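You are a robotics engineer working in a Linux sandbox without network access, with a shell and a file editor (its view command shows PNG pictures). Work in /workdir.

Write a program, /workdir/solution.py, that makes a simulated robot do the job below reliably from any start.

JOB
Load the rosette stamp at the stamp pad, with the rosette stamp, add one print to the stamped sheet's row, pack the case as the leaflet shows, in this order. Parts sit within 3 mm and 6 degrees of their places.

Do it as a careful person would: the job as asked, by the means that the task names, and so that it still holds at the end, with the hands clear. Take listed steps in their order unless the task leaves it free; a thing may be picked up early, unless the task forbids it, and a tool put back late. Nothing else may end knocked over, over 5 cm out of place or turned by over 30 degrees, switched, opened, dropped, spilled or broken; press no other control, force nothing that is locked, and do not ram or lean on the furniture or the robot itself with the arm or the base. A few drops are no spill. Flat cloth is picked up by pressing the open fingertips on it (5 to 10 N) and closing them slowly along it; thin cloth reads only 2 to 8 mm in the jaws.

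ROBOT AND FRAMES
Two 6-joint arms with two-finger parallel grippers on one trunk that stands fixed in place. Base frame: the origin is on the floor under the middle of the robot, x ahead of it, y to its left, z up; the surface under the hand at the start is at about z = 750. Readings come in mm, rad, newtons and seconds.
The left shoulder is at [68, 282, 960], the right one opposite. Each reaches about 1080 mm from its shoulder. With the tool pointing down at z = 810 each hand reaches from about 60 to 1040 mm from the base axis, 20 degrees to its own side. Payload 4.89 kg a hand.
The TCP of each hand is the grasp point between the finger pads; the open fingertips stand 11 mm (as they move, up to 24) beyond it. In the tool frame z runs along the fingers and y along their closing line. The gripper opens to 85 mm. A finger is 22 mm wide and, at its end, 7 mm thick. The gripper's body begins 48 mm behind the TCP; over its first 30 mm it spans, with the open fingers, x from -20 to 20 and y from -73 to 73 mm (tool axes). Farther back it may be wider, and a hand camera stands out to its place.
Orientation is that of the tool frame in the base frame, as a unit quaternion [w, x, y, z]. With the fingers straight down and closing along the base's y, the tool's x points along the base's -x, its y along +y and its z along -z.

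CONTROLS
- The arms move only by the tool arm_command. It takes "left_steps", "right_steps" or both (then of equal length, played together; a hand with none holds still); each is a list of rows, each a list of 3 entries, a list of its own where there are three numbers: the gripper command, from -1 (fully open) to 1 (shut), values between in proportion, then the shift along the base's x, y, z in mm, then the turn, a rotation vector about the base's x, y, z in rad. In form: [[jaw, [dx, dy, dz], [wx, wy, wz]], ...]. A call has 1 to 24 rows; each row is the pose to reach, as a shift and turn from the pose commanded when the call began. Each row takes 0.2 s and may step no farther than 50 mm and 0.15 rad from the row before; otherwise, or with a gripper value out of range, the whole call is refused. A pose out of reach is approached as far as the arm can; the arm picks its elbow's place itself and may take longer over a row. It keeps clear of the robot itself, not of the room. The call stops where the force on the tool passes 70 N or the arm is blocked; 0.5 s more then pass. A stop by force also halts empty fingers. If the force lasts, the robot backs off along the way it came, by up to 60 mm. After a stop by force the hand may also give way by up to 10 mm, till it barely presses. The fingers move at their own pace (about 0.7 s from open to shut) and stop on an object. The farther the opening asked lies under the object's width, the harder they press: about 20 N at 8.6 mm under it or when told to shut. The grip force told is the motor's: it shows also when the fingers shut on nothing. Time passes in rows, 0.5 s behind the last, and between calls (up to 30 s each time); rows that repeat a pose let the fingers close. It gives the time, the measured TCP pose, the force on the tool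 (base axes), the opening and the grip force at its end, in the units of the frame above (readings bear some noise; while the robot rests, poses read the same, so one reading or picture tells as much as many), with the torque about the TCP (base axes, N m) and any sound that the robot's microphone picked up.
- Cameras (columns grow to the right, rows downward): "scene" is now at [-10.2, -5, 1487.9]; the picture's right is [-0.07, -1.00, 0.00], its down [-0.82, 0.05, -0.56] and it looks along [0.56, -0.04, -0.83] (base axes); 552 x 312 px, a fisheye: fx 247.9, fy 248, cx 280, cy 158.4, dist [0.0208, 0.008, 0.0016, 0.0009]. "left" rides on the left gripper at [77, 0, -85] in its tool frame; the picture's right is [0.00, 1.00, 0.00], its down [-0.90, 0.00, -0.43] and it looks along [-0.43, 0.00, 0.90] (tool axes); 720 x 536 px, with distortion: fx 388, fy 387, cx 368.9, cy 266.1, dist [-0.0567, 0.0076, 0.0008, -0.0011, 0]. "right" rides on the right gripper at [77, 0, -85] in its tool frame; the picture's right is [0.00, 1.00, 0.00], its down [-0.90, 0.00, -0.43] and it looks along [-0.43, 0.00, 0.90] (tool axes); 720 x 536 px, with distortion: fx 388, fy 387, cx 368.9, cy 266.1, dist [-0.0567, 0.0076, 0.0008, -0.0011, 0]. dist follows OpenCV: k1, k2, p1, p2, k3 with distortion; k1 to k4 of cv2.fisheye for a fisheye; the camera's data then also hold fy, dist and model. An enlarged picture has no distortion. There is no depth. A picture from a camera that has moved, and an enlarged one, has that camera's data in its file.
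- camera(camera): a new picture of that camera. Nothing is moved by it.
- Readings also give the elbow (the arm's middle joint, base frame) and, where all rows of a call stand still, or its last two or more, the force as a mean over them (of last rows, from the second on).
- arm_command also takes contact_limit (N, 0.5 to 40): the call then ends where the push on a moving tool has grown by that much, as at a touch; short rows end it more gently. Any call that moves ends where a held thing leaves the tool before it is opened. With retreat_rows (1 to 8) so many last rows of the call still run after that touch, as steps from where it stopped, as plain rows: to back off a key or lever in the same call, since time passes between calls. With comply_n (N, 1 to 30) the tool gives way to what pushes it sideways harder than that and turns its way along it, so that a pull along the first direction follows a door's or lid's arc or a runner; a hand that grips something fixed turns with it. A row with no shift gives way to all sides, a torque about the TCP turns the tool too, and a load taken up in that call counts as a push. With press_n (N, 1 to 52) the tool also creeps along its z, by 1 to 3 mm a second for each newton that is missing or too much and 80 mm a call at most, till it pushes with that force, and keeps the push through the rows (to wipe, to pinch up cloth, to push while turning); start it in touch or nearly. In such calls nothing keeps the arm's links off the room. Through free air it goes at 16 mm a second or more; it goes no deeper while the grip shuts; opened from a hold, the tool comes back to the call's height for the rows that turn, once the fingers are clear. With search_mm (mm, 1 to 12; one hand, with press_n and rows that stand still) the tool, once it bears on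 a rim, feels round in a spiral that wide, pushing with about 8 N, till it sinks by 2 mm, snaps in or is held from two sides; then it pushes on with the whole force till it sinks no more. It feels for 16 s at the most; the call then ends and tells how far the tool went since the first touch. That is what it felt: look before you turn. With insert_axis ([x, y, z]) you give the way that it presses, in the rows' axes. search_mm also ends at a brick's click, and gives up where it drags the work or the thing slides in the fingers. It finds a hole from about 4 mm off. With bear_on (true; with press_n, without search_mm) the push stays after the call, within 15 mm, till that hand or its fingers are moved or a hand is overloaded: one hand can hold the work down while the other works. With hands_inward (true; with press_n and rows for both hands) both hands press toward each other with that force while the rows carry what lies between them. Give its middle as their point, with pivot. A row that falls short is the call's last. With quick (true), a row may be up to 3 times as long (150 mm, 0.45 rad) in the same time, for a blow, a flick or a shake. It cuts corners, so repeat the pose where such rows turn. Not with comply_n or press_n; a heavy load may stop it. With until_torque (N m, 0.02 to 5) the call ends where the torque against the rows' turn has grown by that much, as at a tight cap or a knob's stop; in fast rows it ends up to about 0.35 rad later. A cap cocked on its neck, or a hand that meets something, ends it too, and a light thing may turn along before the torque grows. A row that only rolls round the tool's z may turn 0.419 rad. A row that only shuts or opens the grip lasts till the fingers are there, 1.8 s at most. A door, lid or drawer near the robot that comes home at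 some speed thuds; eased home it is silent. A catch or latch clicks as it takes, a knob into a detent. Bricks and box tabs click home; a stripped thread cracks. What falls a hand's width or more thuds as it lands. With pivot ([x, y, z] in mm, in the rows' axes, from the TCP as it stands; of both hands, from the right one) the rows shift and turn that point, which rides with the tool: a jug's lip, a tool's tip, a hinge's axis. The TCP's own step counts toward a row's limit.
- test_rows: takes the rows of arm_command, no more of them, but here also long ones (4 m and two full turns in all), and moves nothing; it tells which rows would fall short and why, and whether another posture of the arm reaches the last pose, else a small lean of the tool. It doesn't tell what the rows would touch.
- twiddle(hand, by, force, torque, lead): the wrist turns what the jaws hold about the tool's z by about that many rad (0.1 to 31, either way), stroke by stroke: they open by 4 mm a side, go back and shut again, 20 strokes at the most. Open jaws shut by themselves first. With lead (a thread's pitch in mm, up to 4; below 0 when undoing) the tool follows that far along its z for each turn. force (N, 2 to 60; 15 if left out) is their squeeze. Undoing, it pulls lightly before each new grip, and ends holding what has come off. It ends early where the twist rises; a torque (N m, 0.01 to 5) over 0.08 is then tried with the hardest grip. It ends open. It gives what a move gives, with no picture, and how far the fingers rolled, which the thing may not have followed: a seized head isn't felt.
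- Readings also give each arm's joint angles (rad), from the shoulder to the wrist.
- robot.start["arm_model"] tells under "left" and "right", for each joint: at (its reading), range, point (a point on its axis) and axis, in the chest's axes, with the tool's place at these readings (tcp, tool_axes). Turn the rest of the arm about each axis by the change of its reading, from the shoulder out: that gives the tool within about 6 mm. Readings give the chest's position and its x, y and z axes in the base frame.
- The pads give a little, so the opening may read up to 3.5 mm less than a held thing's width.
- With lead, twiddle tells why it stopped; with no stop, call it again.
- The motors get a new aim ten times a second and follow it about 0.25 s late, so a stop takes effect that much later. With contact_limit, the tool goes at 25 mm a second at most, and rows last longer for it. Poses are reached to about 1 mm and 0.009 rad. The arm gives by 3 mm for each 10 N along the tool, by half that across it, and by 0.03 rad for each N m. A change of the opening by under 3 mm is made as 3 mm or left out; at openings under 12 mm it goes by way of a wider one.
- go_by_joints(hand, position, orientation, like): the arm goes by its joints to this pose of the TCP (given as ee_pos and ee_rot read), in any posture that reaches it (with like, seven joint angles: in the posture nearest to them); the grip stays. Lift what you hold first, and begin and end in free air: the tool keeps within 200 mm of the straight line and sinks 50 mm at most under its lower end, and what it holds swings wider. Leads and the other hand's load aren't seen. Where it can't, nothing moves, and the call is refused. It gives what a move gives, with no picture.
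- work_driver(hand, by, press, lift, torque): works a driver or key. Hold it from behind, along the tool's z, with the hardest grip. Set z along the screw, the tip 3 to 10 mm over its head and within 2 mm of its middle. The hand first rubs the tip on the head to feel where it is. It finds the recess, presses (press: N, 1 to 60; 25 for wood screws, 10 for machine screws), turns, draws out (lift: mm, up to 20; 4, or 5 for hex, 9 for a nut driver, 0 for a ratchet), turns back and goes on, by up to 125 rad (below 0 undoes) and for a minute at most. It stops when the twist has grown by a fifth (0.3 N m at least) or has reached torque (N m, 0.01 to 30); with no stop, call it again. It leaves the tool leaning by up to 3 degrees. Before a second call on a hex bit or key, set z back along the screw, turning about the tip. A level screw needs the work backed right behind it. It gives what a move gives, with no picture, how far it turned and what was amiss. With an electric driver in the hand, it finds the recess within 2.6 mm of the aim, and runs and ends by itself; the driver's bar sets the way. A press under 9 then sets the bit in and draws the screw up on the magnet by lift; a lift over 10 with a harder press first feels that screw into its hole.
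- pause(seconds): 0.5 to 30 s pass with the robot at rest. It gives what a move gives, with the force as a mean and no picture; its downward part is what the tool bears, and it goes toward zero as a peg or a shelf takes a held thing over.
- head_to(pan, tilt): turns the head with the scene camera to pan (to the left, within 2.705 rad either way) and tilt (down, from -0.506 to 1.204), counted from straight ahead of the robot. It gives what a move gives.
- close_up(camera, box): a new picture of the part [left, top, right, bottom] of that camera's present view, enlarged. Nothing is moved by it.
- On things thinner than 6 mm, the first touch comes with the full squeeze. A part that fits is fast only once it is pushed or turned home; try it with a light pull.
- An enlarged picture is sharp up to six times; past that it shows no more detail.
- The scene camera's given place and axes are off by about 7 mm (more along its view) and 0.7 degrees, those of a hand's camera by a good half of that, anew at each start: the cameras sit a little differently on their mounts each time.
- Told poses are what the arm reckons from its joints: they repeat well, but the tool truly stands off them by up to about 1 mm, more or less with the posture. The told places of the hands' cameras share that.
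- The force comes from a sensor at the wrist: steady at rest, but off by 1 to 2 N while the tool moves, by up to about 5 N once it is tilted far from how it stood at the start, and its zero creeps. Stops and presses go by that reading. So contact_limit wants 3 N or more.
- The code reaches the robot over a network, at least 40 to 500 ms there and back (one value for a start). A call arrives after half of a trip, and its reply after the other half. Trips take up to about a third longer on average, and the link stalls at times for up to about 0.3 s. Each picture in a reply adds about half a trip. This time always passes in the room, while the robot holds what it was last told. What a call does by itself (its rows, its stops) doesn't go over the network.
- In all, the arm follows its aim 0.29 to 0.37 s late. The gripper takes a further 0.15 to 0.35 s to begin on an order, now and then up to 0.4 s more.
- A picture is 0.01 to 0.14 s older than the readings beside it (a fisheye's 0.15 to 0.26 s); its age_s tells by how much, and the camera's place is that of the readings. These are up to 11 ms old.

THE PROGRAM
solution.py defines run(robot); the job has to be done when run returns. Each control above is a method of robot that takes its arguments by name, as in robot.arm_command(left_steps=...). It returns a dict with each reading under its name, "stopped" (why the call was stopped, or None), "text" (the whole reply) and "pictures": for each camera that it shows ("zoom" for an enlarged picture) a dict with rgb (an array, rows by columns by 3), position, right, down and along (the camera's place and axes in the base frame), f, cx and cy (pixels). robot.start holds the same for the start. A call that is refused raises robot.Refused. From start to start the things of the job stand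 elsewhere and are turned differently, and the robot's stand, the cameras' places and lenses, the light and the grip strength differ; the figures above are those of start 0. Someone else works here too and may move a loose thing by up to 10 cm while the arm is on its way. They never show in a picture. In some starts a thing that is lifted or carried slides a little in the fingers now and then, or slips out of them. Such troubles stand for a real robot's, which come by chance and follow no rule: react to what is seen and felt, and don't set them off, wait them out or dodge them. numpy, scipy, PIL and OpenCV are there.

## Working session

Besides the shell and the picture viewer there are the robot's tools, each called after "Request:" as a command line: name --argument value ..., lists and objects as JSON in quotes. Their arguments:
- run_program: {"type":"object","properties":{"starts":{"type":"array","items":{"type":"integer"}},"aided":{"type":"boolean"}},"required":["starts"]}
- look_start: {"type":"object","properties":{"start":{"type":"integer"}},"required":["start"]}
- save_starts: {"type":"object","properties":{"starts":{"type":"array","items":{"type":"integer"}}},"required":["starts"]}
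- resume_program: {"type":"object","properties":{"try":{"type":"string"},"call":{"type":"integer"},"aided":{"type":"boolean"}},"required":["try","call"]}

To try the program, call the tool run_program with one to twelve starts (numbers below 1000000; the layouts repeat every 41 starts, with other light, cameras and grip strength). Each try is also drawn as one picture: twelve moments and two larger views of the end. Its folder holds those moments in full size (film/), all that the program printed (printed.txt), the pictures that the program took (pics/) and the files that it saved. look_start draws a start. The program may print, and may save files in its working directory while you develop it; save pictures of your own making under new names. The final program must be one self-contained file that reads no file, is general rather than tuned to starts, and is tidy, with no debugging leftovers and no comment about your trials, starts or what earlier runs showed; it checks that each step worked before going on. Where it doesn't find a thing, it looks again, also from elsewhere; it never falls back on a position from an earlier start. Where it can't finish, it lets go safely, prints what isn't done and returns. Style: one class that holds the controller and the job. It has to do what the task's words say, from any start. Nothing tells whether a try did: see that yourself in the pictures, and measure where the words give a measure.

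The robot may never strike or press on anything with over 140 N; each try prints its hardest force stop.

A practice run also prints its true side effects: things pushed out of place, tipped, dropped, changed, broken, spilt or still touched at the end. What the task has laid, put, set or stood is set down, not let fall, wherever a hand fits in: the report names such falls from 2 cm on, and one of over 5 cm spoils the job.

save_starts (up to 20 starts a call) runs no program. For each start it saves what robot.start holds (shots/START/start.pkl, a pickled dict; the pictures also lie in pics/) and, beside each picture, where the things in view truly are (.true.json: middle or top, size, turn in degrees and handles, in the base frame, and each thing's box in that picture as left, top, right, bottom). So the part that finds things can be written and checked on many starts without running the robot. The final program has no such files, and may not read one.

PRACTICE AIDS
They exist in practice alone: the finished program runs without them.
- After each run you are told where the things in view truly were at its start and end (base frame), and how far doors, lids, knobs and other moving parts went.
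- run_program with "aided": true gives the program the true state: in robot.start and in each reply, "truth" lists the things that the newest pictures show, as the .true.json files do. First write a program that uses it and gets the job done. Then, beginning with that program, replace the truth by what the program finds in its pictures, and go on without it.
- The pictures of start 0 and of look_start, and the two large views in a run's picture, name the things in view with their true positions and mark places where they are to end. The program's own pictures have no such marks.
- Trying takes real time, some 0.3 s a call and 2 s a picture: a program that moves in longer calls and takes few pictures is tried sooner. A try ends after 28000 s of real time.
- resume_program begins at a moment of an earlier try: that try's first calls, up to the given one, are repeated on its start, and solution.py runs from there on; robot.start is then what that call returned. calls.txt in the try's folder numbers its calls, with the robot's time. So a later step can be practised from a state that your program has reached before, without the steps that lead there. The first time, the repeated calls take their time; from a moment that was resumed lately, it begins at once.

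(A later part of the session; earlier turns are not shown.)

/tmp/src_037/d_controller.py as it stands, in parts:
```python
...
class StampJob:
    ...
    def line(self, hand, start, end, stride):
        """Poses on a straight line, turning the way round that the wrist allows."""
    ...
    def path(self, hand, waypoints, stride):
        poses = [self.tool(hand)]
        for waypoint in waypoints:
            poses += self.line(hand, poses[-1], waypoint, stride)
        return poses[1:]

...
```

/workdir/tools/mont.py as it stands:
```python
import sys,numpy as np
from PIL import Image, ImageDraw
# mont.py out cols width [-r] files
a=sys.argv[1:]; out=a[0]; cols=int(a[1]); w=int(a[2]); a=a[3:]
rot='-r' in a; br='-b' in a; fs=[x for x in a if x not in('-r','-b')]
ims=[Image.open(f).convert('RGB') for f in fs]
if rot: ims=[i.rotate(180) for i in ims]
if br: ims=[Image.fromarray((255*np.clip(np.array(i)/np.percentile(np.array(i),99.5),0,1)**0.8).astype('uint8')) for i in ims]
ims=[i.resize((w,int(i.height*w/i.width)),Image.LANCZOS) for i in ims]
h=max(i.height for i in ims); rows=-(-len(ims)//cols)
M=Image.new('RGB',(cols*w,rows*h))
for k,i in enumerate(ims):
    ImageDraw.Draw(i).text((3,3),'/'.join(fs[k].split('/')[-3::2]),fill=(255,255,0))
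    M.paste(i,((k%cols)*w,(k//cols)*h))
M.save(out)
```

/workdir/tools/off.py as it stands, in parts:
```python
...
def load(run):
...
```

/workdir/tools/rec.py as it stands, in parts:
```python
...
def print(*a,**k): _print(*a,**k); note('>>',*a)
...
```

Request:
run_program --starts '[1012,1013,1014,1015,1016,1017,1018,1019,1020,1021,1022,1023]'

```text
start 1012: the program ran to its end; ended at 686 s after 319 calls; force stops 0; side effects: none; picture: runs/037_start1012/film.png
truly, at the start (base frame, mm): rosette stamp middle [887.0, 267.0, 763.0], turned -121.0 degrees; stamp pad middle [806.0, 396.0, 757.0], turned -98.0 degrees; stamped sheet middle [772.0, 109.0, 750.0], its own corners [[624.0, 215.0, 750.0], [623.0, 5.0, 750.0], [920.0, 4.0, 750.0], [921.0, 214.0, 750.0]], 100% lying open; stamp case middle [553.0, -148.0, 756.0], turned -97.0 degrees; stamp pad lid middle [805.0, 396.0, 758.0], turned -98.0 degrees; star stamp middle [627.0, 253.0, 763.0], turned -22.0 degrees; heart stamp middle [868.0, -74.0, 767.0], turned -66.0 degrees; sun stamp middle [862.0, -120.0, 767.0], turned -101.0 degrees; moon stamp middle [862.0, -161.0, 767.0], turned -72.0 degrees; flower stamp middle [825.0, -72.0, 767.0], turned -65.0 degrees; arrow stamp middle [816.0, -159.0, 767.0], turned -82.0 degrees; clear hood middle [698.0, -150.0, 778.0], turned -101.0 degrees; drop stamp middle [816.0, -202.0, 767.0], turned -116.0 degrees; invoice middle [705.0, -375.0, 750.0], its own corners [[596.0, -307.0, 750.0], [604.0, -455.0, 750.0], [814.0, -444.0, 750.0], [806.0, -296.0, 750.0]], 100% lying open; leaf stamp middle [817.0, -120.0, 767.0], turned -68.0 degrees; tick stamp middle [859.0, -207.0, 767.0], turned -95.0 degrees
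truly, at the end (base frame, mm): rosette stamp middle [572.0, -157.0, 769.0], turned 83.0 degrees; stamp pad middle [562.0, -81.0, 763.0], turned -97.0 degrees; stamped sheet middle [772.0, 109.0, 750.0], its own corners [[624.0, 215.0, 750.0], [623.0, 5.0, 750.0], [920.0, 4.0, 750.0], [921.0, 214.0, 750.0]], 100% lying open; stamp case middle [553.0, -148.0, 756.0], turned -97.0 degrees; stamp pad lid middle [560.0, -80.0, 764.0], turned -97.0 degrees; star stamp middle [569.0, -188.0, 769.0], turned -96.0 degrees; heart stamp middle [565.0, -221.0, 769.0], turned -98.0 degrees; sun stamp middle [561.0, -254.0, 769.0], turned -67.0 degrees; flower stamp middle [529.0, -184.0, 769.0], turned -25.0 degrees; arrow stamp middle [525.0, -216.0, 769.0], turned -98.0 degrees; clear hood middle [554.0, -148.0, 784.0], turned -97.0 degrees; rocker blotter middle [630.0, -565.0, 778.0], turned -84.0 degrees; seal press lever middle [670.0, -813.0, 832.0], turned to -0.0 degrees (shut 0.0, open 31.0)
truly, parts that move: red ink pad lid turns from 0 (shut) to 125 (open) degrees: -0 at the start, -0 to -0 on the way, -0 at the end; phrase stamp wheel turns from 0 (shut) to 270 (open) degrees: 0 at the start, 0 to 0 on the way, 0 at the end; blue ink pad lid turns from 0 (shut) to 125 (open) degrees: -0 at the start, -0 to -0 on the way, -0 at the end; pre-inked stamp top slides from 0 (shut) to 8 (open) mm: -0 at the start, -0 to -0 on the way, -0 at the end; seal press lever turns from 0 (shut) to 31 (open) degrees: -0 at the start, -0 to -0 on the way, -0 at the end
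The print is made and the case is packed.

start 1013: the program ran to its end; ended at 725 s after 345 calls; force stops 0; side effects: none; picture: runs/037_start1013/film.png
truly, at the start (base frame, mm): rosette stamp middle [826.0, 106.0, 763.0], turned -144.0 degrees; stamp pad middle [815.0, 217.0, 757.0], turned -66.0 degrees; stamped sheet middle [822.0, -91.0, 750.0], its own corners [[674.0, 15.0, 750.0], [673.0, -195.0, 750.0], [970.0, -196.0, 750.0], [971.0, 14.0, 750.0]], 100% lying open; stamp case middle [648.0, -346.0, 756.0], turned -91.0 degrees; stamp pad lid middle [814.0, 217.0, 758.0], turned -66.0 degrees; star stamp middle [914.0, 50.0, 763.0], turned -133.0 degrees; heart stamp middle [927.0, -258.0, 767.0], turned -61.0 degrees; sun stamp middle [924.0, -305.0, 767.0], turned -97.0 degrees; moon stamp middle [927.0, -346.0, 767.0], turned -68.0 degrees; flower stamp middle [884.0, -260.0, 767.0], turned -61.0 degrees; arrow stamp middle [881.0, -347.0, 767.0], turned -78.0 degrees; clear hood middle [792.0, -344.0, 778.0], turned -90.0 degrees; leaf stamp middle [879.0, -308.0, 767.0], turned -64.0 degrees; drop stamp middle [884.0, -390.0, 767.0], turned -112.0 degrees; picture stamp tray middle [905.0, -325.0, 756.0], turned -90.0 degrees; tick stamp middle [927.0, -392.0, 767.0], turned -91.0 degrees
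truly, at the end (base frame, mm): rosette stamp middle [669.0, -352.0, 769.0], turned 89.0 degrees; stamp pad middle [649.0, -278.0, 763.0], turned -90.0 degrees; stamped sheet middle [822.0, -91.0, 750.0], its own corners [[674.0, 15.0, 750.0], [673.0, -195.0, 750.0], [970.0, -196.0, 750.0], [971.0, 14.0, 750.0]], 100% lying open; stamp case middle [648.0, -346.0, 756.0], turned -91.0 degrees; stamp pad lid middle [648.0, -278.0, 764.0], turned -91.0 degrees; star stamp middle [668.0, -384.0, 769.0], turned -165.0 degrees; heart stamp middle [667.0, -418.0, 769.0], turned -91.0 degrees; sun stamp middle [667.0, -450.0, 769.0], turned -152.0 degrees; moon stamp middle [629.0, -351.0, 769.0], turned -90.0 degrees; flower stamp middle [628.0, -385.0, 769.0], turned -163.0 degrees; arrow stamp middle [627.0, -417.0, 769.0], turned -91.0 degrees; clear hood middle [648.0, -346.0, 784.0], turned -91.0 degrees
truly, parts that move: red ink pad lid turns from 0 (shut) to 125 (open) degrees: -0 at the start, -0 to -0 on the way, -0 at the end; phrase stamp wheel turns from 0 (shut) to 270 (open) degrees: 0 at the start, 0 to 0 on the way, 0 at the end; pre-inked stamp top slides from 0 (shut) to 8 (open) mm: -0 at the start, -0 to -0 on the way, -0 at the end; blue ink pad lid turns from 0 (shut) to 125 (open) degrees: -0 at the start, -0 to -0 on the way, -0 at the end
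Trying again: the lid slipped out of the fingers.
The print is made and the case is packed.

start 1014: the program ran to its end; ended at 738 s after 314 calls; force stops 0; side effects: none; picture: runs/037_start1014/film.png
truly, at the start (base frame, mm): rosette stamp middle [874.0, 88.0, 763.0], turned -118.0 degrees; stamp pad middle [812.0, 180.0, 757.0], turned -85.0 degrees; stamped sheet middle [772.0, -90.0, 750.0], its own corners [[624.0, 15.0, 750.0], [623.0, -195.0, 750.0], [920.0, -196.0, 750.0], [921.0, 14.0, 750.0]], 100% lying open; stamp case middle [558.0, -347.0, 756.0], turned -64.0 degrees; stamp pad lid middle [811.0, 180.0, 758.0], turned -85.0 degrees; star stamp middle [791.0, 92.0, 763.0], turned -80.0 degrees; sun stamp middle [878.0, -282.0, 767.0], turned -97.0 degrees; moon stamp middle [881.0, -323.0, 767.0], turned -67.0 degrees; arrow stamp middle [835.0, -324.0, 767.0], turned -77.0 degrees; clear hood middle [730.0, -337.0, 778.0], turned -95.0 degrees; invoice middle [705.0, -575.0, 750.0], its own corners [[596.0, -507.0, 750.0], [604.0, -654.0, 750.0], [814.0, -643.0, 750.0], [806.0, -496.0, 750.0]], 100% lying open; drop stamp middle [838.0, -367.0, 767.0], turned -112.0 degrees; leaf stamp middle [833.0, -285.0, 767.0], turned -64.0 degrees
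truly, at the end (base frame, mm): rosette stamp middle [578.0, -344.0, 769.0], turned 116.0 degrees; stamp pad middle [529.0, -286.0, 763.0], turned -64.0 degrees; stamped sheet middle [772.0, -90.0, 750.0], its own corners [[624.0, 15.0, 750.0], [623.0, -195.0, 750.0], [920.0, -196.0, 750.0], [921.0, 14.0, 750.0]], 100% lying open; stamp case middle [558.0, -347.0, 756.0], turned -64.0 degrees; stamp pad lid middle [528.0, -287.0, 764.0], turned -65.0 degrees; star stamp middle [593.0, -373.0, 769.0], turned -138.0 degrees; heart stamp middle [606.0, -403.0, 769.0], turned -65.0 degrees; sun stamp middle [621.0, -432.0, 769.0], turned -124.0 degrees; moon stamp middle [542.0, -361.0, 769.0], turned -66.0 degrees; flower stamp middle [557.0, -390.0, 769.0], turned -136.0 degrees; arrow stamp middle [571.0, -420.0, 769.0], turned -65.0 degrees; clear hood middle [558.0, -347.0, 784.0], turned -65.0 degrees; rocker blotter middle [630.0, -765.0, 778.0], turned -84.0 degrees
truly, parts that move: red ink pad lid turns from 0 (shut) to 125 (open) degrees: -0 at the start, -0 to -0 on the way, -0 at the end; phrase stamp wheel turns from 0 (shut) to 270 (open) degrees: 0 at the start, 0 to 0 on the way, 0 at the end
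The print is made and the case is packed.

start 1015: the program ran to its end; ended at 745 s after 343 calls; force stops 0; side effects: none; picture: runs/037_start1015/film.png
truly, at the start (base frame, mm): rosette stamp middle [676.0, 139.0, 763.0], turned -101.0 degrees; stamp pad middle [762.0, 176.0, 757.0], turned -82.0 degrees; stamped sheet middle [672.0, -90.0, 750.0], its own corners [[524.0, 15.0, 750.0], [523.0, -195.0, 750.0], [820.0, -196.0, 750.0], [821.0, 14.0, 750.0]], 100% lying open; stamp case middle [445.0, -333.0, 756.0], turned 49.0 degrees; stamp pad lid middle [761.0, 176.0, 758.0], turned -82.0 degrees; star stamp middle [618.0, 114.0, 763.0], turned -71.0 degrees; heart stamp middle [768.0, -294.0, 767.0], turned -57.0 degrees; sun stamp middle [768.0, -341.0, 767.0], turned -93.0 degrees; moon stamp middle [775.0, -382.0, 767.0], turned -63.0 degrees; flower stamp middle [725.0, -299.0, 767.0], turned -57.0 degrees; arrow stamp middle [729.0, -386.0, 767.0], turned -73.0 degrees; clear hood middle [627.0, -348.0, 778.0], turned -90.0 degrees; leaf stamp middle [724.0, -347.0, 767.0], turned -60.0 degrees; drop stamp middle [735.0, -429.0, 767.0], turned -108.0 degrees; invoice middle [605.0, -575.0, 750.0], its own corners [[496.0, -507.0, 750.0], [504.0, -654.0, 750.0], [714.0, -643.0, 750.0], [706.0, -496.0, 750.0]], 100% lying open; picture stamp tray middle [751.0, -363.0, 756.0], turned -86.0 degrees
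truly, at the end (base frame, mm): rosette stamp middle [434.0, -316.0, 769.0], turned -131.0 degrees; stamp pad middle [402.0, -385.0, 763.0], turned 49.0 degrees; stamped sheet middle [672.0, -90.0, 750.0], its own corners [[524.0, 15.0, 750.0], [523.0, -195.0, 750.0], [820.0, -196.0, 750.0], [821.0, 14.0, 750.0]], 100% lying open; stamp case middle [445.0, -333.0, 756.0], turned 49.0 degrees; stamp pad lid middle [403.0, -386.0, 764.0], turned 50.0 degrees; star stamp middle [455.0, -291.0, 769.0], turned -167.0 degrees; heart stamp middle [477.0, -265.0, 769.0], turned 49.0 degrees; sun stamp middle [499.0, -241.0, 769.0], turned -71.0 degrees; moon stamp middle [464.0, -342.0, 769.0], turned 50.0 degrees; flower stamp middle [486.0, -318.0, 769.0], turned -24.0 degrees; arrow stamp middle [507.0, -291.0, 769.0], turned 49.0 degrees; clear hood middle [445.0, -333.0, 784.0], turned -130.0 degrees; rocker blotter middle [530.0, -765.0, 778.0], turned -84.0 degrees; phrase stamp middle [630.0, -735.0, 794.0], turned -95.0 degrees; invoice middle [605.0, -575.0, 750.0], its own corners [[496.0, -507.0, 750.0], [504.0, -654.0, 750.0], [714.0, -643.0, 750.0], [706.0, -496.0, 750.0]], 100% lying open; phrase stamp wheel middle [630.0, -739.0, 762.0], turned to 0.0 degrees (shut 0.0, open 270.0)
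truly, parts that move: red ink pad lid turns from 0 (shut) to 125 (open) degrees: -0 at the start, -0 to -0 on the way, -0 at the end; phrase stamp wheel turns from 0 (shut) to 270 (open) degrees: 0 at the start, 0 to 0 on the way, 0 at the end; blue ink pad lid turns from 0 (shut) to 125 (open) degrees: -0 at the start, -0 to -0 on the way, -0 at the end; pre-inked stamp top slides from 0 (shut) to 8 (open) mm: -0 at the start, -0 to -0 on the way, -0 at the end
Trying again: the views of the case do not agree.
Trying again: the pad slipped out of the fingers.
Trying again: the pad slipped out of the fingers.
The print is made and the case is packed.

start 1016: the program ran to its end; ended at 753 s after 323 calls; force stops 0; side effects: none; picture: runs/037_start1016/film.png
truly, at the start (base frame, mm): rosette stamp middle [878.0, 166.0, 763.0], turned -114.0 degrees; stamp pad middle [853.0, 256.0, 757.0], turned -86.0 degrees; stamped sheet middle [772.0, 9.0, 750.0], its own corners [[624.0, 115.0, 750.0], [623.0, -95.0, 750.0], [920.0, -96.0, 750.0], [921.0, 114.0, 750.0]], 100% lying open; stamp case middle [585.0, -237.0, 756.0], turned -82.0 degrees; stamp pad lid middle [852.0, 256.0, 758.0], turned -86.0 degrees; star stamp middle [757.0, 176.0, 763.0], turned 81.0 degrees; heart stamp middle [877.0, -158.0, 767.0], turned -61.0 degrees; sun stamp middle [874.0, -204.0, 767.0], turned -97.0 degrees; moon stamp middle [877.0, -246.0, 767.0], turned -68.0 degrees; flower stamp middle [834.0, -160.0, 767.0], turned -61.0 degrees; arrow stamp middle [831.0, -247.0, 767.0], turned -78.0 degrees; clear hood middle [725.0, -237.0, 778.0], turned 96.0 degrees; invoice middle [705.0, -475.0, 750.0], its own corners [[596.0, -407.0, 750.0], [604.0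, -555.0, 750.0], [814.0, -544.0, 750.0], [806.0, -396.0, 750.0]], 100% lying open; drop stamp middle [834.0, -290.0, 767.0], turned -112.0 degrees; leaf stamp middle [829.0, -208.0, 767.0], turned -64.0 degrees; tick stamp middle [877.0, -292.0, 767.0], turned -91.0 degrees
truly, at the end (base frame, mm): rosette stamp middle [606.0, -240.0, 769.0], turned 98.0 degrees; stamp pad middle [575.0, -170.0, 763.0], turned -83.0 degrees; stamped sheet middle [772.0, 9.0, 750.0], its own corners [[624.0, 115.0, 750.0], [623.0, -95.0, 750.0], [920.0, -96.0, 750.0], [921.0, 114.0, 750.0]], 100% lying open; stamp case middle [585.0, -237.0, 756.0], turned -82.0 degrees; stamp pad lid middle [574.0, -170.0, 764.0], turned -82.0 degrees; star stamp middle [610.0, -273.0, 769.0], turned 61.0 degrees; heart stamp middle [615.0, -305.0, 769.0], turned -82.0 degrees; sun stamp middle [618.0, -338.0, 769.0], turned -143.0 degrees; moon stamp middle [566.0, -244.0, 769.0], turned -82.0 degrees; flower stamp middle [571.0, -278.0, 769.0], turned -156.0 degrees; arrow stamp middle [575.0, -310.0, 769.0], turned -83.0 degrees; clear hood middle [585.0, -237.0, 784.0], turned 98.0 degrees; rocker blotter middle [630.0, -665.0, 778.0], turned -84.0 degrees
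truly, parts that move: red ink pad lid turns from 0 (shut) to 125 (open) degrees: -0 at the start, -0 to -0 on the way, -0 at the end
Trying again: the pad slipped out of the fingers.
The print is made and the case is packed.

start 1017: the program ran to its end; ended at 654 s after 319 calls; force stops 0; side effects: none; picture: runs/037_start1017/film.png
truly, at the start (base frame, mm): rosette stamp middle [902.0, 196.0, 763.0], turned -138.0 degrees; stamp pad middle [851.0, 365.0, 757.0], turned -96.0 degrees; stamped sheet middle [822.0, 59.0, 750.0], its own corners [[674.0, 165.0, 750.0], [673.0, -45.0, 750.0], [970.0, -46.0, 750.0], [971.0, 164.0, 750.0]], 100% lying open; stamp case middle [636.0, -200.0, 756.0], turned -103.0 degrees; stamp pad lid middle [849.0, 365.0, 758.0], turned -96.0 degrees; star stamp middle [778.0, 226.0, 763.0], turned -122.0 degrees; heart stamp middle [927.0, -108.0, 767.0], turned -61.0 degrees; sun stamp middle [924.0, -155.0, 767.0], turned -97.0 degrees; moon stamp middle [927.0, -196.0, 767.0], turned -68.0 degrees; flower stamp middle [884.0, -110.0, 767.0], turned -61.0 degrees; arrow stamp middle [881.0, -197.0, 767.0], turned -78.0 degrees; clear hood middle [784.0, -193.0, 778.0], turned -95.0 degrees; invoice middle [755.0, -425.0, 750.0], its own corners [[646.0, -357.0, 750.0], [654.0, -505.0, 750.0], [864.0, -494.0, 750.0], [856.0, -346.0, 750.0]], 100% lying open; drop stamp middle [884.0, -240.0, 767.0], turned -112.0 degrees; leaf stamp middle [879.0, -158.0, 767.0], turned -64.0 degrees
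truly, at the end (base frame, mm): rosette stamp middle [654.0, -210.0, 769.0], turned 78.0 degrees; stamp pad middle [651.0, -133.0, 763.0], turned -103.0 degrees; stamped sheet middle [824.0, 60.0, 750.0], its own corners [[676.0, 165.0, 750.0], [676.0, -45.0, 750.0], [973.0, -45.0, 750.0], [973.0, 165.0, 750.0]], 100% lying open; stamp case middle [636.0, -200.0, 756.0], turned -103.0 degrees; stamp pad lid middle [650.0, -134.0, 764.0], turned -103.0 degrees; star stamp middle [647.0, -243.0, 769.0], turned -175.0 degrees; heart stamp middle [641.0, -274.0, 769.0], turned -102.0 degrees; sun stamp middle [633.0, -307.0, 769.0], turned -102.0 degrees; moon stamp middle [616.0, -201.0, 769.0], turned -103.0 degrees; flower stamp middle [608.0, -233.0, 769.0], turned -30.0 degrees; arrow stamp middle [601.0, -266.0, 769.0], turned -102.0 degrees; clear hood middle [636.0, -199.0, 784.0], turned -103.0 degrees
truly, parts that move: red ink pad lid turns from 0 (shut) to 125 (open) degrees: -0 at the start, -0 to -0 on the way, -0 at the end; phrase stamp wheel turns from 0 (shut) to 270 (open) degrees: 0 at the start, 0 to 0 on the way, 0 at the end
The print is made and the case is packed.

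start 1018: the program ran to its end; ended at 746 s after 349 calls; force stops 0; side effects: none; picture: runs/037_start1018/film.png
truly, at the start (base frame, mm): rosette stamp middle [784.0, 228.0, 763.0], turned -111.0 degrees; stamp pad middle [712.0, 364.0, 757.0], turned -43.0 degrees; stamped sheet middle [672.0, 59.0, 750.0], its own corners [[524.0, 165.0, 750.0], [523.0, -45.0, 750.0], [820.0, -46.0, 750.0], [821.0, 164.0, 750.0]], 100% lying open; stamp case middle [475.0, -205.0, 756.0], turned -98.0 degrees; stamp pad lid middle [711.0, 363.0, 758.0], turned -43.0 degrees; star stamp middle [589.0, 278.0, 763.0], turned 29.0 degrees; heart stamp middle [766.0, -128.0, 767.0], turned -62.0 degrees; sun stamp middle [762.0, -175.0, 767.0], turned -98.0 degrees; moon stamp middle [765.0, -216.0, 767.0], turned -69.0 degrees; flower stamp middle [724.0, -129.0, 767.0], turned -62.0 degrees; arrow stamp middle [719.0, -216.0, 767.0], turned -79.0 degrees; clear hood middle [619.0, -184.0, 778.0], turned -88.0 degrees; leaf stamp middle [718.0, -177.0, 767.0], turned -65.0 degrees; drop stamp middle [721.0, -259.0, 767.0], turned -113.0 degrees; picture stamp tray middle [743.0, -195.0, 756.0], turned -91.0 degrees; tick stamp middle [765.0, -262.0, 767.0], turned -92.0 degrees
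truly, at the end (base frame, mm): rosette stamp middle [494.0, -214.0, 769.0], turned 82.0 degrees; stamp pad middle [485.0, -138.0, 763.0], turned -99.0 degrees; stamped sheet middle [672.0, 59.0, 750.0], its own corners [[524.0, 165.0, 750.0], [523.0, -45.0, 750.0], [820.0, -46.0, 750.0], [821.0, 164.0, 750.0]], 100% lying open; stamp case middle [476.0, -205.0, 756.0], turned -98.0 degrees; stamp pad lid middle [483.0, -138.0, 764.0], turned -98.0 degrees; star stamp middle [490.0, -246.0, 769.0], turned -25.0 degrees; heart stamp middle [485.0, -280.0, 769.0], turned -97.0 degrees; sun stamp middle [481.0, -312.0, 769.0], turned -69.0 degrees; flower stamp middle [450.0, -240.0, 769.0], turned -28.0 degrees; arrow stamp middle [446.0, -273.0, 769.0], turned -99.0 degrees; clear hood middle [476.0, -205.0, 784.0], turned -98.0 degrees; rocker blotter middle [530.0, -615.0, 778.0], turned -84.0 degrees; seal press lever middle [570.0, -863.0, 832.0], turned to -0.0 degrees (shut 0.0, open 31.0); phrase stamp middle [630.0, -585.0, 794.0], turned -95.0 degrees; seal press die middle [570.0, -807.0, 770.0], slid to -0.0 (shut 0.0, open 4.0); phrase stamp wheel middle [630.0, -589.0, 762.0], turned to 0.0 degrees (shut 0.0, open 270.0)
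truly, parts that move: red ink pad lid turns from 0 (shut) to 125 (open) degrees: -0 at the start, -0 to -0 on the way, -0 at the end; phrase stamp wheel turns from 0 (shut) to 270 (open) degrees: 0 at the start, 0 to 0 on the way, 0 at the end; seal press lever turns from 0 (shut) to 31 (open) degrees: -0 at the start, -0 to -0 on the way, -0 at the end; seal press die slides from 0 (shut) to 4 (open) mm: -0 at the start, -0 to -0 on the way, -0 at the end
Trying again: the rosette slipped out of the fingers.
Trying again: the rosette slipped out of the fingers.
The print is made and the case is packed.

start 1019: the program ran to its end; ended at 612 s after 311 calls; force stops 0; side effects: none; picture: runs/037_start1019/film.png
truly, at the start (base frame, mm): rosette stamp middle [756.0, 204.0, 763.0], turned -113.0 degrees; stamp pad middle [801.0, 298.0, 757.0], turned -48.0 degrees; stamped sheet middle [722.0, 60.0, 750.0], its own corners [[574.0, 165.0, 750.0], [573.0, -45.0, 750.0], [870.0, -46.0, 750.0], [871.0, 164.0, 750.0]], 100% lying open; stamp case middle [520.0, -211.0, 756.0], turned -69.0 degrees; stamp pad lid middle [800.0, 297.0, 758.0], turned -48.0 degrees; star stamp middle [616.0, 228.0, 763.0], turned -170.0 degrees; heart stamp middle [814.0, -95.0, 767.0], turned -55.0 degrees; sun stamp middle [817.0, -142.0, 767.0], turned -91.0 degrees; moon stamp middle [825.0, -182.0, 767.0], turned -61.0 degrees; flower stamp middle [772.0, -102.0, 767.0], turned -54.0 degrees; arrow stamp middle [779.0, -188.0, 767.0], turned -71.0 degrees; clear hood middle [673.0, -188.0, 778.0], turned -89.0 degrees; leaf stamp middle [773.0, -150.0, 767.0], turned -58.0 degrees; drop stamp middle [787.0, -231.0, 767.0], turned -105.0 degrees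; invoice middle [655.0, -425.0, 750.0], its own corners [[546.0, -357.0, 750.0], [554.0, -504.0, 750.0], [764.0, -493.0, 750.0], [756.0, -346.0, 750.0]], 100% lying open; picture stamp tray middle [800.0, -164.0, 756.0], turned -83.0 degrees
truly, at the end (base frame, mm): rosette stamp middle [541.0, -209.0, 769.0], turned 111.0 degrees; stamp pad middle [496.0, -148.0, 763.0], turned -69.0 degrees; stamped sheet middle [722.0, 60.0, 750.0], its own corners [[574.0, 165.0, 750.0], [573.0, -45.0, 750.0], [870.0, -46.0, 750.0], [871.0, 164.0, 750.0]], 100% lying open; stamp case middle [520.0, -211.0, 756.0], turned -69.0 degrees; stamp pad lid middle [495.0, -147.0, 764.0], turned -69.0 degrees; star stamp middle [553.0, -240.0, 769.0], turned 147.0 degrees; heart stamp middle [566.0, -270.0, 769.0], turned -68.0 degrees; sun stamp middle [577.0, -301.0, 769.0], turned -129.0 degrees; moon stamp middle [504.0, -223.0, 769.0], turned -67.0 degrees; flower stamp middle [516.0, -254.0, 769.0], turned -141.0 degrees; arrow stamp middle [528.0, -285.0, 769.0], turned -69.0 degrees; clear hood middle [520.0, -211.0, 784.0], turned -69.0 degrees; rocker blotter middle [580.0, -615.0, 778.0], turned -84.0 degrees; seal press lever middle [620.0, -862.0, 832.0], turned to -0.0 degrees (shut 0.0, open 31.0); seal press die middle [620.0, -807.0, 770.0], slid to -0.0 (shut 0.0, open 4.0); phrase stamp middle [680.0, -585.0, 794.0], turned -95.0 degrees
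truly, parts that move: red ink pad lid turns from 0 (shut) to 125 (open) degrees: -0 at the start, -0 to -0 on the way, -0 at the end; seal press lever turns from 0 (shut) to 31 (open) degrees: -0 at the start, -0 to -0 on the way, -0 at the end; seal press die slides from 0 (shut) to 4 (open) mm: -0 at the start, -0 to -0 on the way, -0 at the end
The print is made and the case is packed.

start 1020: the program ran to its end; ended at 681 s after 310 calls; force stops 0; side effects: none; picture: runs/037_start1020/film.png
truly, at the start (base frame, mm): rosette stamp middle [841.0, 268.0, 763.0], turned -112.0 degrees; stamp pad middle [818.0, 407.0, 757.0], turned -75.0 degrees; stamped sheet middle [772.0, 109.0, 750.0], its own corners [[624.0, 215.0, 750.0], [623.0, 5.0, 750.0], [920.0, 4.0, 750.0], [921.0, 214.0, 750.0]], 100% lying open; stamp case middle [596.0, -133.0, 756.0], turned -95.0 degrees; stamp pad lid middle [817.0, 407.0, 758.0], turned -75.0 degrees; star stamp middle [783.0, 239.0, 763.0], turned 172.0 degrees; heart stamp middle [858.0, -68.0, 767.0], turned -54.0 degrees; sun stamp middle [860.0, -114.0, 767.0], turned -90.0 degrees; moon stamp middle [869.0, -155.0, 767.0], turned -61.0 degrees; flower stamp middle [816.0, -75.0, 767.0], turned -54.0 degrees; arrow stamp middle [823.0, -161.0, 767.0], turned -71.0 degrees; clear hood middle [720.0, -147.0, 778.0], turned -89.0 degrees; leaf stamp middle [817.0, -123.0, 767.0], turned -57.0 degrees; invoice middle [705.0, -375.0, 750.0], its own corners [[596.0, -307.0, 750.0], [604.0, -455.0, 750.0], [814.0, -444.0, 750.0], [806.0, -296.0, 750.0]], 100% lying open; drop stamp middle [831.0, -204.0, 767.0], turned -105.0 degrees; picture stamp tray middle [844.0, -137.0, 756.0], turned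 -83.0 degrees
truly, at the end (base frame, mm): rosette stamp middle [616.0, -141.0, 769.0], turned -95.0 degrees; stamp pad middle [601.0, -65.0, 763.0], turned -95.0 degrees; stamped sheet middle [772.0, 109.0, 750.0], its own corners [[624.0, 215.0, 750.0], [623.0, 5.0, 750.0], [920.0, 4.0, 750.0], [921.0, 214.0, 750.0]], 100% lying open; stamp case middle [596.0, -133.0, 756.0], turned -95.0 degrees; stamp pad lid middle [600.0, -66.0, 764.0], turned -95.0 degrees; star stamp middle [613.0, -173.0, 769.0], turned 124.0 degrees; heart stamp middle [610.0, -206.0, 769.0], turned -95.0 degrees; sun stamp middle [607.0, -238.0, 769.0], turned -34.0 degrees; flower stamp middle [572.0, -169.0, 769.0], turned -23.0 degrees; arrow stamp middle [570.0, -202.0, 769.0], turned -95.0 degrees; clear hood middle [596.0, -133.0, 784.0], turned -95.0 degrees; rocker blotter middle [630.0, -565.0, 778.0], turned -84.0 degrees; seal press lever middle [670.0, -813.0, 832.0], turned to -0.0 degrees (shut 0.0, open 31.0)
truly, parts that move: red ink pad lid turns from 0 (shut) to 125 (open) degrees: -0 at the start, -0 to -0 on the way, -0 at the end; seal press lever turns from 0 (shut) to 31 (open) degrees: -0 at the start, -0 to -0 on the way, -0 at the end
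The print is made and the case is packed.

start 1021: the program ran to its end; ended at 709 s after 352 calls; force stops 0; side effects: lilac stamp on the floor; picture: runs/037_start1021/film.png
truly, at the start (base frame, mm): rosette stamp middle [754.0, 264.0, 763.0], turned 87.0 degrees; stamp pad middle [758.0, 379.0, 757.0], turned -72.0 degrees; stamped sheet middle [672.0, 110.0, 750.0], its own corners [[524.0, 215.0, 750.0], [523.0, 5.0, 750.0], [820.0, 4.0, 750.0], [821.0, 214.0, 750.0]], 100% lying open; stamp case middle [447.0, -151.0, 756.0], turned 128.0 degrees; stamp pad lid middle [757.0, 378.0, 758.0], turned -72.0 degrees; star stamp middle [630.0, 311.0, 763.0], turned 26.0 degrees; heart stamp middle [771.0, -84.0, 767.0], turned -57.0 degrees; sun stamp middle [772.0, -131.0, 767.0], turned -93.0 degrees; moon stamp middle [778.0, -172.0, 767.0], turned -64.0 degrees; flower stamp middle [729.0, -89.0, 767.0], turned -57.0 degrees; arrow stamp middle [732.0, -176.0, 767.0], turned -74.0 degrees; clear hood middle [627.0, -148.0, 778.0], turned -90.0 degrees; leaf stamp middle [728.0, -137.0, 767.0], turned -60.0 degrees; drop stamp middle [738.0, -219.0, 767.0], turned -108.0 degrees; invoice middle [605.0, -375.0, 750.0], its own corners [[496.0, -307.0, 750.0], [504.0, -454.0, 750.0], [714.0, -443.0, 750.0], [706.0, -296.0, 750.0]], 100% lying open; picture stamp tray middle [755.0, -153.0, 756.0], turned -86.0 degrees
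truly, at the end (base frame, mm): stamp pad middle [489.0, -205.0, 763.0], turned 128.0 degrees; stamped sheet middle [672.0, 110.0, 750.0], its own corners [[524.0, 215.0, 750.0], [523.0, 5.0, 750.0], [820.0, 4.0, 750.0], [821.0, 214.0, 750.0]], 100% lying open; stamp case middle [447.0, -151.0, 756.0], turned 128.0 degrees; stamp pad lid middle [489.0, -204.0, 764.0], turned 128.0 degrees; heart stamp middle [771.0, -84.0, 767.0], turned -57.0 degrees; sun stamp middle [772.0, -131.0, 767.0], turned -93.0 degrees; moon stamp middle [778.0, -172.0, 767.0], turned -64.0 degrees; flower stamp middle [729.0, -89.0, 767.0], turned -57.0 degrees; arrow stamp middle [732.0, -176.0, 767.0], turned -74.0 degrees; clear hood middle [627.0, -148.0, 778.0], turned -90.0 degrees; seal press lever middle [570.0, -812.0, 832.0], turned to -0.0 degrees (shut 0.0, open 31.0); rocker blotter middle [530.0, -565.0, 778.0], turned -84.0 degrees; seal press die middle [570.0, -757.0, 770.0], slid to -0.0 (shut 0.0, open 4.0); seal press middle [570.0, -805.0, 778.0], turned 180.0 degrees; phrase stamp middle [630.0, -535.0, 794.0], turned -95.0 degrees; felt pen cap middle [619.0, -721.0, 758.0], turned -10.0 degrees
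truly, parts that move: red ink pad lid turns from 0 (shut) to 125 (open) degrees: -0 at the start, -0 to -0 on the way, -0 at the end; pre-inked stamp top slides from 0 (shut) to 8 (open) mm: -0 at the start, -0 to -0 on the way, -0 at the end; blue ink pad lid turns from 0 (shut) to 125 (open) degrees: -0 at the start, -0 to -0 on the way, -0 at the end; seal press lever turns from 0 (shut) to 31 (open) degrees: -0 at the start, -0 to -0 on the way, -0 at the end; phrase stamp wheel turns from 0 (shut) to 270 (open) degrees: 0 at the start, 0 to 0 on the way, 0 at the end; seal press die slides from 0 (shut) to 4 (open) mm: -0 at the start, -0 to -0 on the way, -0 at the end
Trying again: the rosette is nowhere to be seen.
Trying again: the rosette is nowhere to be seen.
Trying again: the rosette is nowhere to be seen.
Trying again: the rosette is nowhere to be seen.
Trying again: the rosette is nowhere to be seen.
Trying again: the rosette is nowhere to be seen.
Trying again: the rosette is nowhere to be seen.
Trying again: the rosette is nowhere to be seen.
Trying again: the rosette is nowhere to be seen.
Stopped: the rosette is nowhere to be seen.
Not done: pack the rosette; pack the star; find the stamps in the tray; pack the heart; pack the sun; pack the moon; pack the flower; pack the arrow; pack the hood.

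start 1022: the program ran to its end; ended at 731 s after 366 calls; force stops 0; side effects: none; picture: runs/037_start1022/film.png
truly, at the start (base frame, mm): stamp pad middle [917.0, 355.0, 757.0], turned -93.0 degrees; stamped sheet middle [772.0, 109.0, 750.0], its own corners [[624.0, 215.0, 750.0], [623.0, 5.0, 750.0], [920.0, 4.0, 750.0], [921.0, 214.0, 750.0]], 100% lying open; stamp case middle [603.0, -154.0, 756.0], turned -82.0 degrees; stamp pad lid middle [916.0, 355.0, 758.0], turned -93.0 degrees; star stamp middle [866.0, 243.0, 763.0], turned -175.0 degrees; heart stamp middle [877.0, -58.0, 767.0], turned -61.0 degrees; sun stamp middle [874.0, -104.0, 767.0], turned -97.0 degrees; moon stamp middle [877.0, -146.0, 767.0], turned -68.0 degrees; flower stamp middle [834.0, -60.0, 767.0], turned -61.0 degrees; arrow stamp middle [831.0, -147.0, 767.0], turned -78.0 degrees; clear hood middle [733.0, -163.0, 778.0], turned -88.0 degrees; invoice middle [705.0, -375.0, 750.0], its own corners [[596.0, -307.0, 750.0], [604.0, -455.0, 750.0], [814.0, -444.0, 750.0], [806.0, -296.0, 750.0]], 100% lying open; drop stamp middle [834.0, -190.0, 767.0], turned -112.0 degrees; leaf stamp middle [829.0, -108.0, 767.0], turned -64.0 degrees; tick stamp middle [877.0, -192.0, 767.0], turned -91.0 degrees; picture stamp tray middle [855.0, -125.0, 756.0], turned -90.0 degrees
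truly, at the end (base frame, mm): rosette stamp middle [624.0, -157.0, 769.0], turned 98.0 degrees; stamp pad middle [594.0, -87.0, 763.0], turned -82.0 degrees; stamped sheet middle [772.0, 109.0, 750.0], its own corners [[624.0, 215.0, 750.0], [623.0, 5.0, 750.0], [920.0, 4.0, 750.0], [921.0, 214.0, 750.0]], 100% lying open; stamp case middle [603.0, -154.0, 756.0], turned -82.0 degrees; stamp pad lid middle [592.0, -86.0, 764.0], turned -82.0 degrees; star stamp middle [629.0, -190.0, 769.0], turned 134.0 degrees; heart stamp middle [633.0, -222.0, 769.0], turned -82.0 degrees; sun stamp middle [638.0, -255.0, 769.0], turned -172.0 degrees; moon stamp middle [584.0, -163.0, 769.0], turned -82.0 degrees; flower stamp middle [589.0, -195.0, 769.0], turned -154.0 degrees; arrow stamp middle [595.0, -228.0, 769.0], turned -83.0 degrees; clear hood middle [604.0, -154.0, 784.0], turned -82.0 degrees; rocker blotter middle [630.0, -565.0, 778.0], turned -84.0 degrees; seal press lever middle [670.0, -813.0, 832.0], turned to -0.0 degrees (shut 0.0, open 31.0)
truly, parts that move: red ink pad lid turns from 0 (shut) to 125 (open) degrees: -0 at the start, -0 to -0 on the way, -0 at the end; seal press lever turns from 0 (shut) to 31 (open) degrees: -0 at the start, -0 to -0 on the way, -0 at the end
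Trying again: the rosette slipped out of the fingers.
The print is made and the case is packed.

start 1023: the program ran to its end; ended at 633 s after 319 calls; force stops 0; side effects: none; picture: runs/037_start1023/film.png
truly, at the start (base frame, mm): rosette stamp middle [876.0, 221.0, 763.0], turned -106.0 degrees; stamp pad middle [879.0, 315.0, 757.0], turned -30.0 degrees; stamped sheet middle [822.0, 9.0, 750.0], its own corners [[674.0, 115.0, 750.0], [673.0, -95.0, 750.0], [970.0, -96.0, 750.0], [971.0, 114.0, 750.0]], 100% lying open; stamp case middle [616.0, -261.0, 756.0], turned -94.0 degrees; stamp pad lid middle [878.0, 314.0, 758.0], turned -30.0 degrees; star stamp middle [787.0, 240.0, 763.0], turned -77.0 degrees; heart stamp middle [930.0, -152.0, 767.0], turned -62.0 degrees; sun stamp middle [927.0, -198.0, 767.0], turned -98.0 degrees; moon stamp middle [929.0, -240.0, 767.0], turned -69.0 degrees; flower stamp middle [888.0, -153.0, 767.0], turned -62.0 degrees; arrow stamp middle [883.0, -240.0, 767.0], turned -79.0 degrees; clear hood middle [792.0, -253.0, 778.0], turned -91.0 degrees; invoice middle [755.0, -475.0, 750.0], its own corners [[646.0, -407.0, 750.0], [654.0, -555.0, 750.0], [864.0, -544.0, 750.0], [856.0, -396.0, 750.0]], 100% lying open; leaf stamp middle [882.0, -201.0, 767.0], turned -65.0 degrees; drop stamp middle [885.0, -283.0, 767.0], turned -113.0 degrees; picture stamp tray middle [907.0, -219.0, 756.0], turned -91.0 degrees
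truly, at the end (base frame, mm): rosette stamp middle [635.0, -268.0, 769.0], turned 86.0 degrees; stamp pad middle [620.0, -193.0, 763.0], turned -94.0 degrees; stamped sheet middle [822.0, 9.0, 750.0], its own corners [[674.0, 115.0, 750.0], [673.0, -95.0, 750.0], [970.0, -96.0, 750.0], [971.0, 114.0, 750.0]], 100% lying open; stamp case middle [616.0, -261.0, 756.0], turned -94.0 degrees; stamp pad lid middle [619.0, -193.0, 764.0], turned -94.0 degrees; star stamp middle [633.0, -301.0, 769.0], turned -167.0 degrees; heart stamp middle [630.0, -334.0, 769.0], turned -93.0 degrees; sun stamp middle [628.0, -367.0, 769.0], turned -155.0 degrees; moon stamp middle [596.0, -265.0, 769.0], turned -93.0 degrees; flower stamp middle [592.0, -297.0, 769.0], turned -23.0 degrees; arrow stamp middle [590.0, -331.0, 769.0], turned -94.0 degrees; clear hood middle [616.0, -260.0, 784.0], turned -94.0 degrees; rocker blotter middle [680.0, -665.0, 778.0], turned -84.0 degrees
truly, parts that move: red ink pad lid turns from 0 (shut) to 125 (open) degrees: -0 at the start, -0 to -0 on the way, -0 at the end; phrase stamp wheel turns from 0 (shut) to 270 (open) degrees: 0 at the start, 0 to 0 on the way, 0 at the end; blue ink pad lid turns from 0 (shut) to 125 (open) degrees: -0 at the start, -0 to -0 on the way, -0 at the end
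Trying again: the lid slipped out of the fingers.
The print is made and the case is packed.
```

View /workdir/runs/037_start1021/film.png

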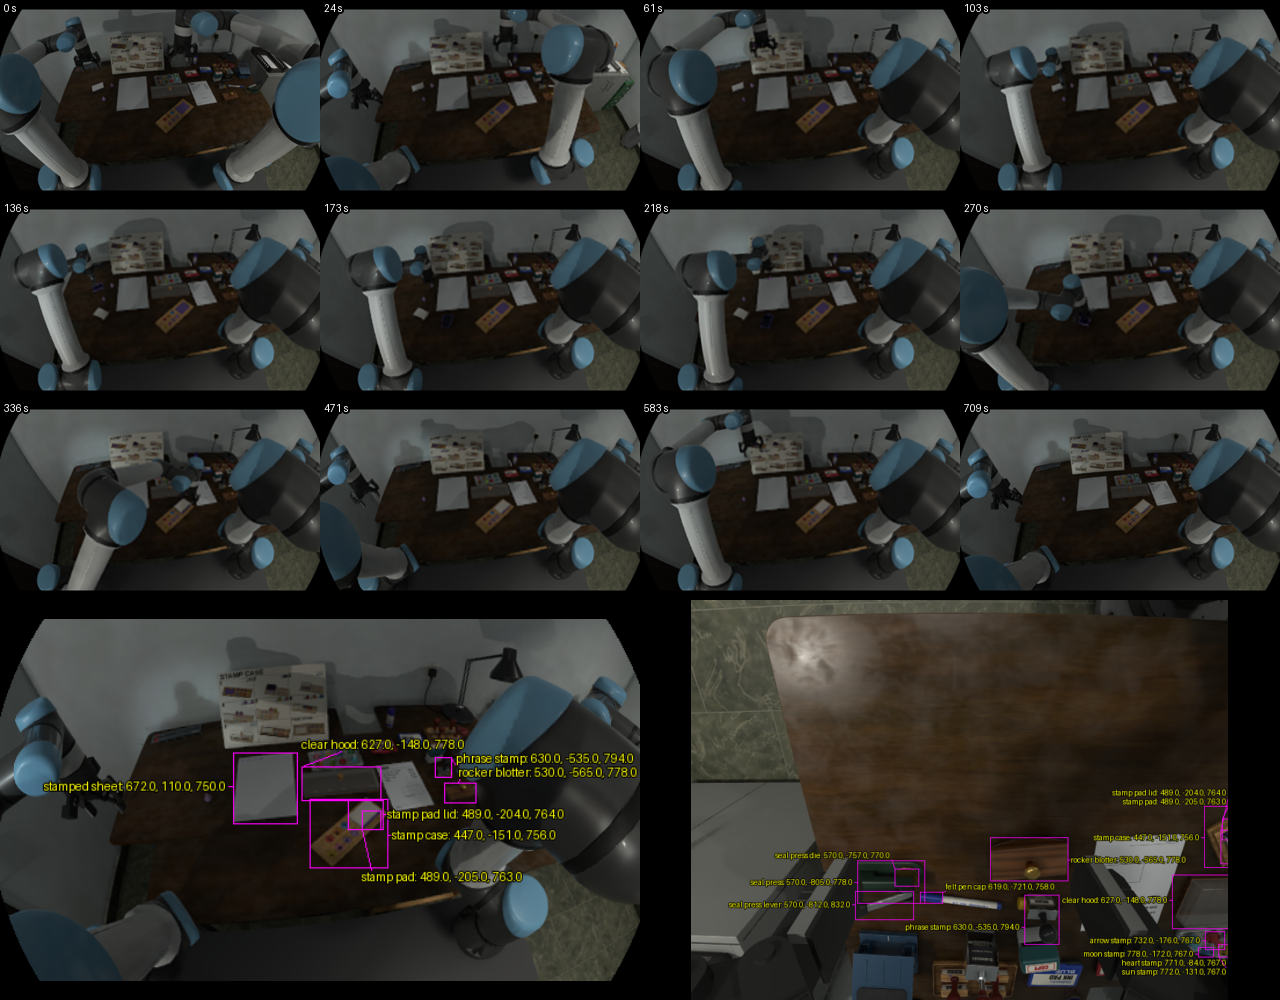

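```bash
cd /workdir; python3 - <<'EOF'
import glob,json,numpy as np,os
for f in sorted(glob.glob('runs/037_start1021/pics/*.json')):
    b=os.path.basename(f)
    if not 128<int(b[:3])<240: continue
    c=json.load(open(f)); p=np.array(c['position']); r,dn,a=(np.array(c[k]) for k in('right','down','along'))
    ray=a+r*(360-c['cx'])/c['f']+dn*(268-c['cy'])/c['f']; q=p+ray*(760-p[2])/ray[2]
    print(b[:-5],p.round(),'->',q[:2].round(),round(c['f']))
EOF
```

```text
131_zoom [776. 130. 936.] -> [806. 125.] 1314
133_zoom [731. 145. 920.] -> [807. 125.] 1348
139_left [773. 130. 947.] -> [839. 113.] 388
140_zoom [773. 130. 947.] -> [802. 125.] 890
142_left [ 387.  393. 1084.] -> [503. 426.] 388
145_zoom [339. 456. 912.] -> [444. 500.] 998
152_zoom [424. 170. 948.] -> [437. 145.] 836
154_zoom [364. 168. 907.] -> [437. 145.] 735
160_left [ 441. -145.  900.] -> [ 479. -200.] 388
161_zoom [ 441. -145.  900.] -> [ 508. -231.] 534
168_zoom [ 456. -205.  948.] -> [ 487. -204.] 813
170_zoom [480. 334. 951.] -> [504. 319.] 802
174_right [ 413. -176. 1015.] -> [ 491. -124.] 388
175_zoom [ 413. -176. 1015.] -> [ 493. -208.] 1143
178_zoom [480. 334. 952.] -> [505. 320.] 800
180_zoom [520. 340. 910.] -> [508. 318.] 617
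186_left [ 473. -184.  902.] -> [ 512. -240.] 388
187_zoom [ 473. -184.  902.] -> [ 507. -224.] 411
194_left [ 474. -184.  904.] -> [ 512. -240.] 388
195_zoom [ 474. -184.  904.] -> [ 507. -223.] 414
206_zoom [ 457. -204.  951.] -> [ 488. -202.] 768
208_zoom [386. 469. 937.] -> [412. 487.] 1320
210_left [ 359.  451. 1134.] -> [478. 517.] 388
212_zoom [599. 323. 936.] -> [627. 311.] 1307
215_left [ 671.  153. 1134.] -> [799. 205.] 388
217_zoom [607. 291. 936.] -> [633. 308.] 1314
219_left [ 667.  371. 1135.] -> [805. 380.] 388
221_left [ 471.  156. 1135.] -> [601. 200.] 388
223_left [ 653.   12. 1130.] -> [794. -58.] 388
225_zoom [ 451. -222.  937.] -> [ 471. -244.] 1320
228_zoom [386. 469. 936.] -> [412. 487.] 1314
230_left [ 358.  451. 1134.] -> [479. 518.] 388
232_zoom [600. 324. 936.] -> [627. 311.] 1307
234_left [ 672.  152. 1134.] -> [801. 204.] 388
236_zoom [606. 292. 936.] -> [633. 308.] 1314
238_left [ 668.  370. 1134.] -> [804. 381.] 388
```

```bash
cd /workdir && P=runs/037_start1021/pics; python3 tools/mont.py /tmp/m.png 3 430 $P/142_left.png $P/145_zoom.png $P/208_zoom.png $P/210_left.png runs/037_start1021/film/07* runs/037_start1021/film/08*; sed -n 134,146p runs/037_start1021/calls.txt
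```

```text
134 282.9 s arm_command
135 284.9 s arm_command
136 288.3 s arm_command
137 288.5 s close_up
138 292.9 s arm_command
139 293.1 s close_up
140 296.4 s arm_command
141 300.6 s arm_command
142 300.7 s camera
143 301.1 s close_up
144 305.5 s arm_command
145 308.5 s arm_command
146 308.7 s close_up
```

View /tmp/m.png

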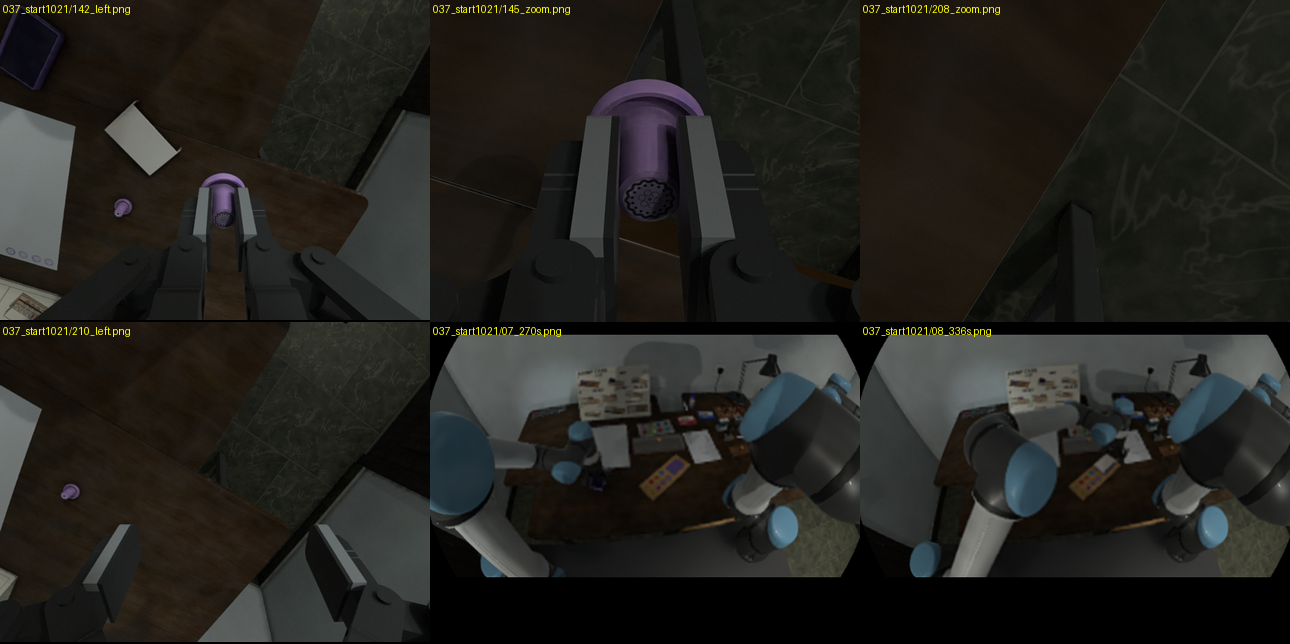

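```bash
cd /workdir; cat > /tmp/b.py <<'EOF'
import glob,json,numpy as np,os,cv2,sys
S={1000:(772,-41),1001:(822,109),1002:(772,9),1003:(672,-90),1004:(772,-91),1005:(822,59),1006:(822,59),1007:(772,-41),1008:(822,9),1009:(772,9),1010:(822,9),1011:(772,-41),
1012:(772,109),1013:(822,-91),1014:(772,-90),1015:(672,-90),1016:(772,9),1017:(822,59),1018:(672,59),1019:(722,60),1020:(772,109),1021:(672,110),1022:(772,109),1023:(822,9)}
ims=[]
for d in sorted(glob.glob('runs/03[57]_start1*')):
    s=int(d[-4:]); sx,sy=S[s]; got=None
    for f in sorted(glob.glob(d+'/pics/*_left.json')):
        c=json.load(open(f)); p=np.array(c['position'])
        if 1060<p[2]<1100 and p[1]-sy>230 and int(os.path.basename(f)[:3])>100: got=f,c; break
    if not got: print(s,'none'); continue
    f,c=got; p=np.array(c['position']); r,dn,a=(np.array(c[k]) for k in('right','down','along')); im=cv2.imread(f[:-5]+'.png')
    gy,gx=np.meshgrid(sy+np.arange(560,40,-2.5),sx+np.arange(0,-520,-2.5))
    P=np.dstack([gx,gy,0*gx+750])-p; x=(P@r)/(P@a); y=(P@dn)/(P@a); r2=x*x+y*y; k=1+r2*(c['dist'][0]+r2*c['dist'][1])
    o=cv2.remap(im,(x*k*c['f']+c['cx']).astype('f4'),(y*k*c['fy']+c['cy']).astype('f4'),cv2.INTER_LINEAR)
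    o=np.clip(o*1.9,0,255).astype('u1')
    for yy in(375,): cv2.line(o,(int((560-yy)/2.5),0),(int((560-yy)/2.5),30),(0,0,255),1)
    # where the rosette went: the next zoom's middle
    cv2.putText(o,str(s),(5,15),0,.5,(0,255,255),1); ims.append(o)
while len(ims)%6: ims.append(0*ims[0])
cv2.imwrite('/tmp/m.png',np.vstack([np.hstack(ims[i:i+6]) for i in range(0,len(ims),6)]))
EOF
python3 /tmp/b.py
```

```text
1004 none
1013 none
1014 none
```

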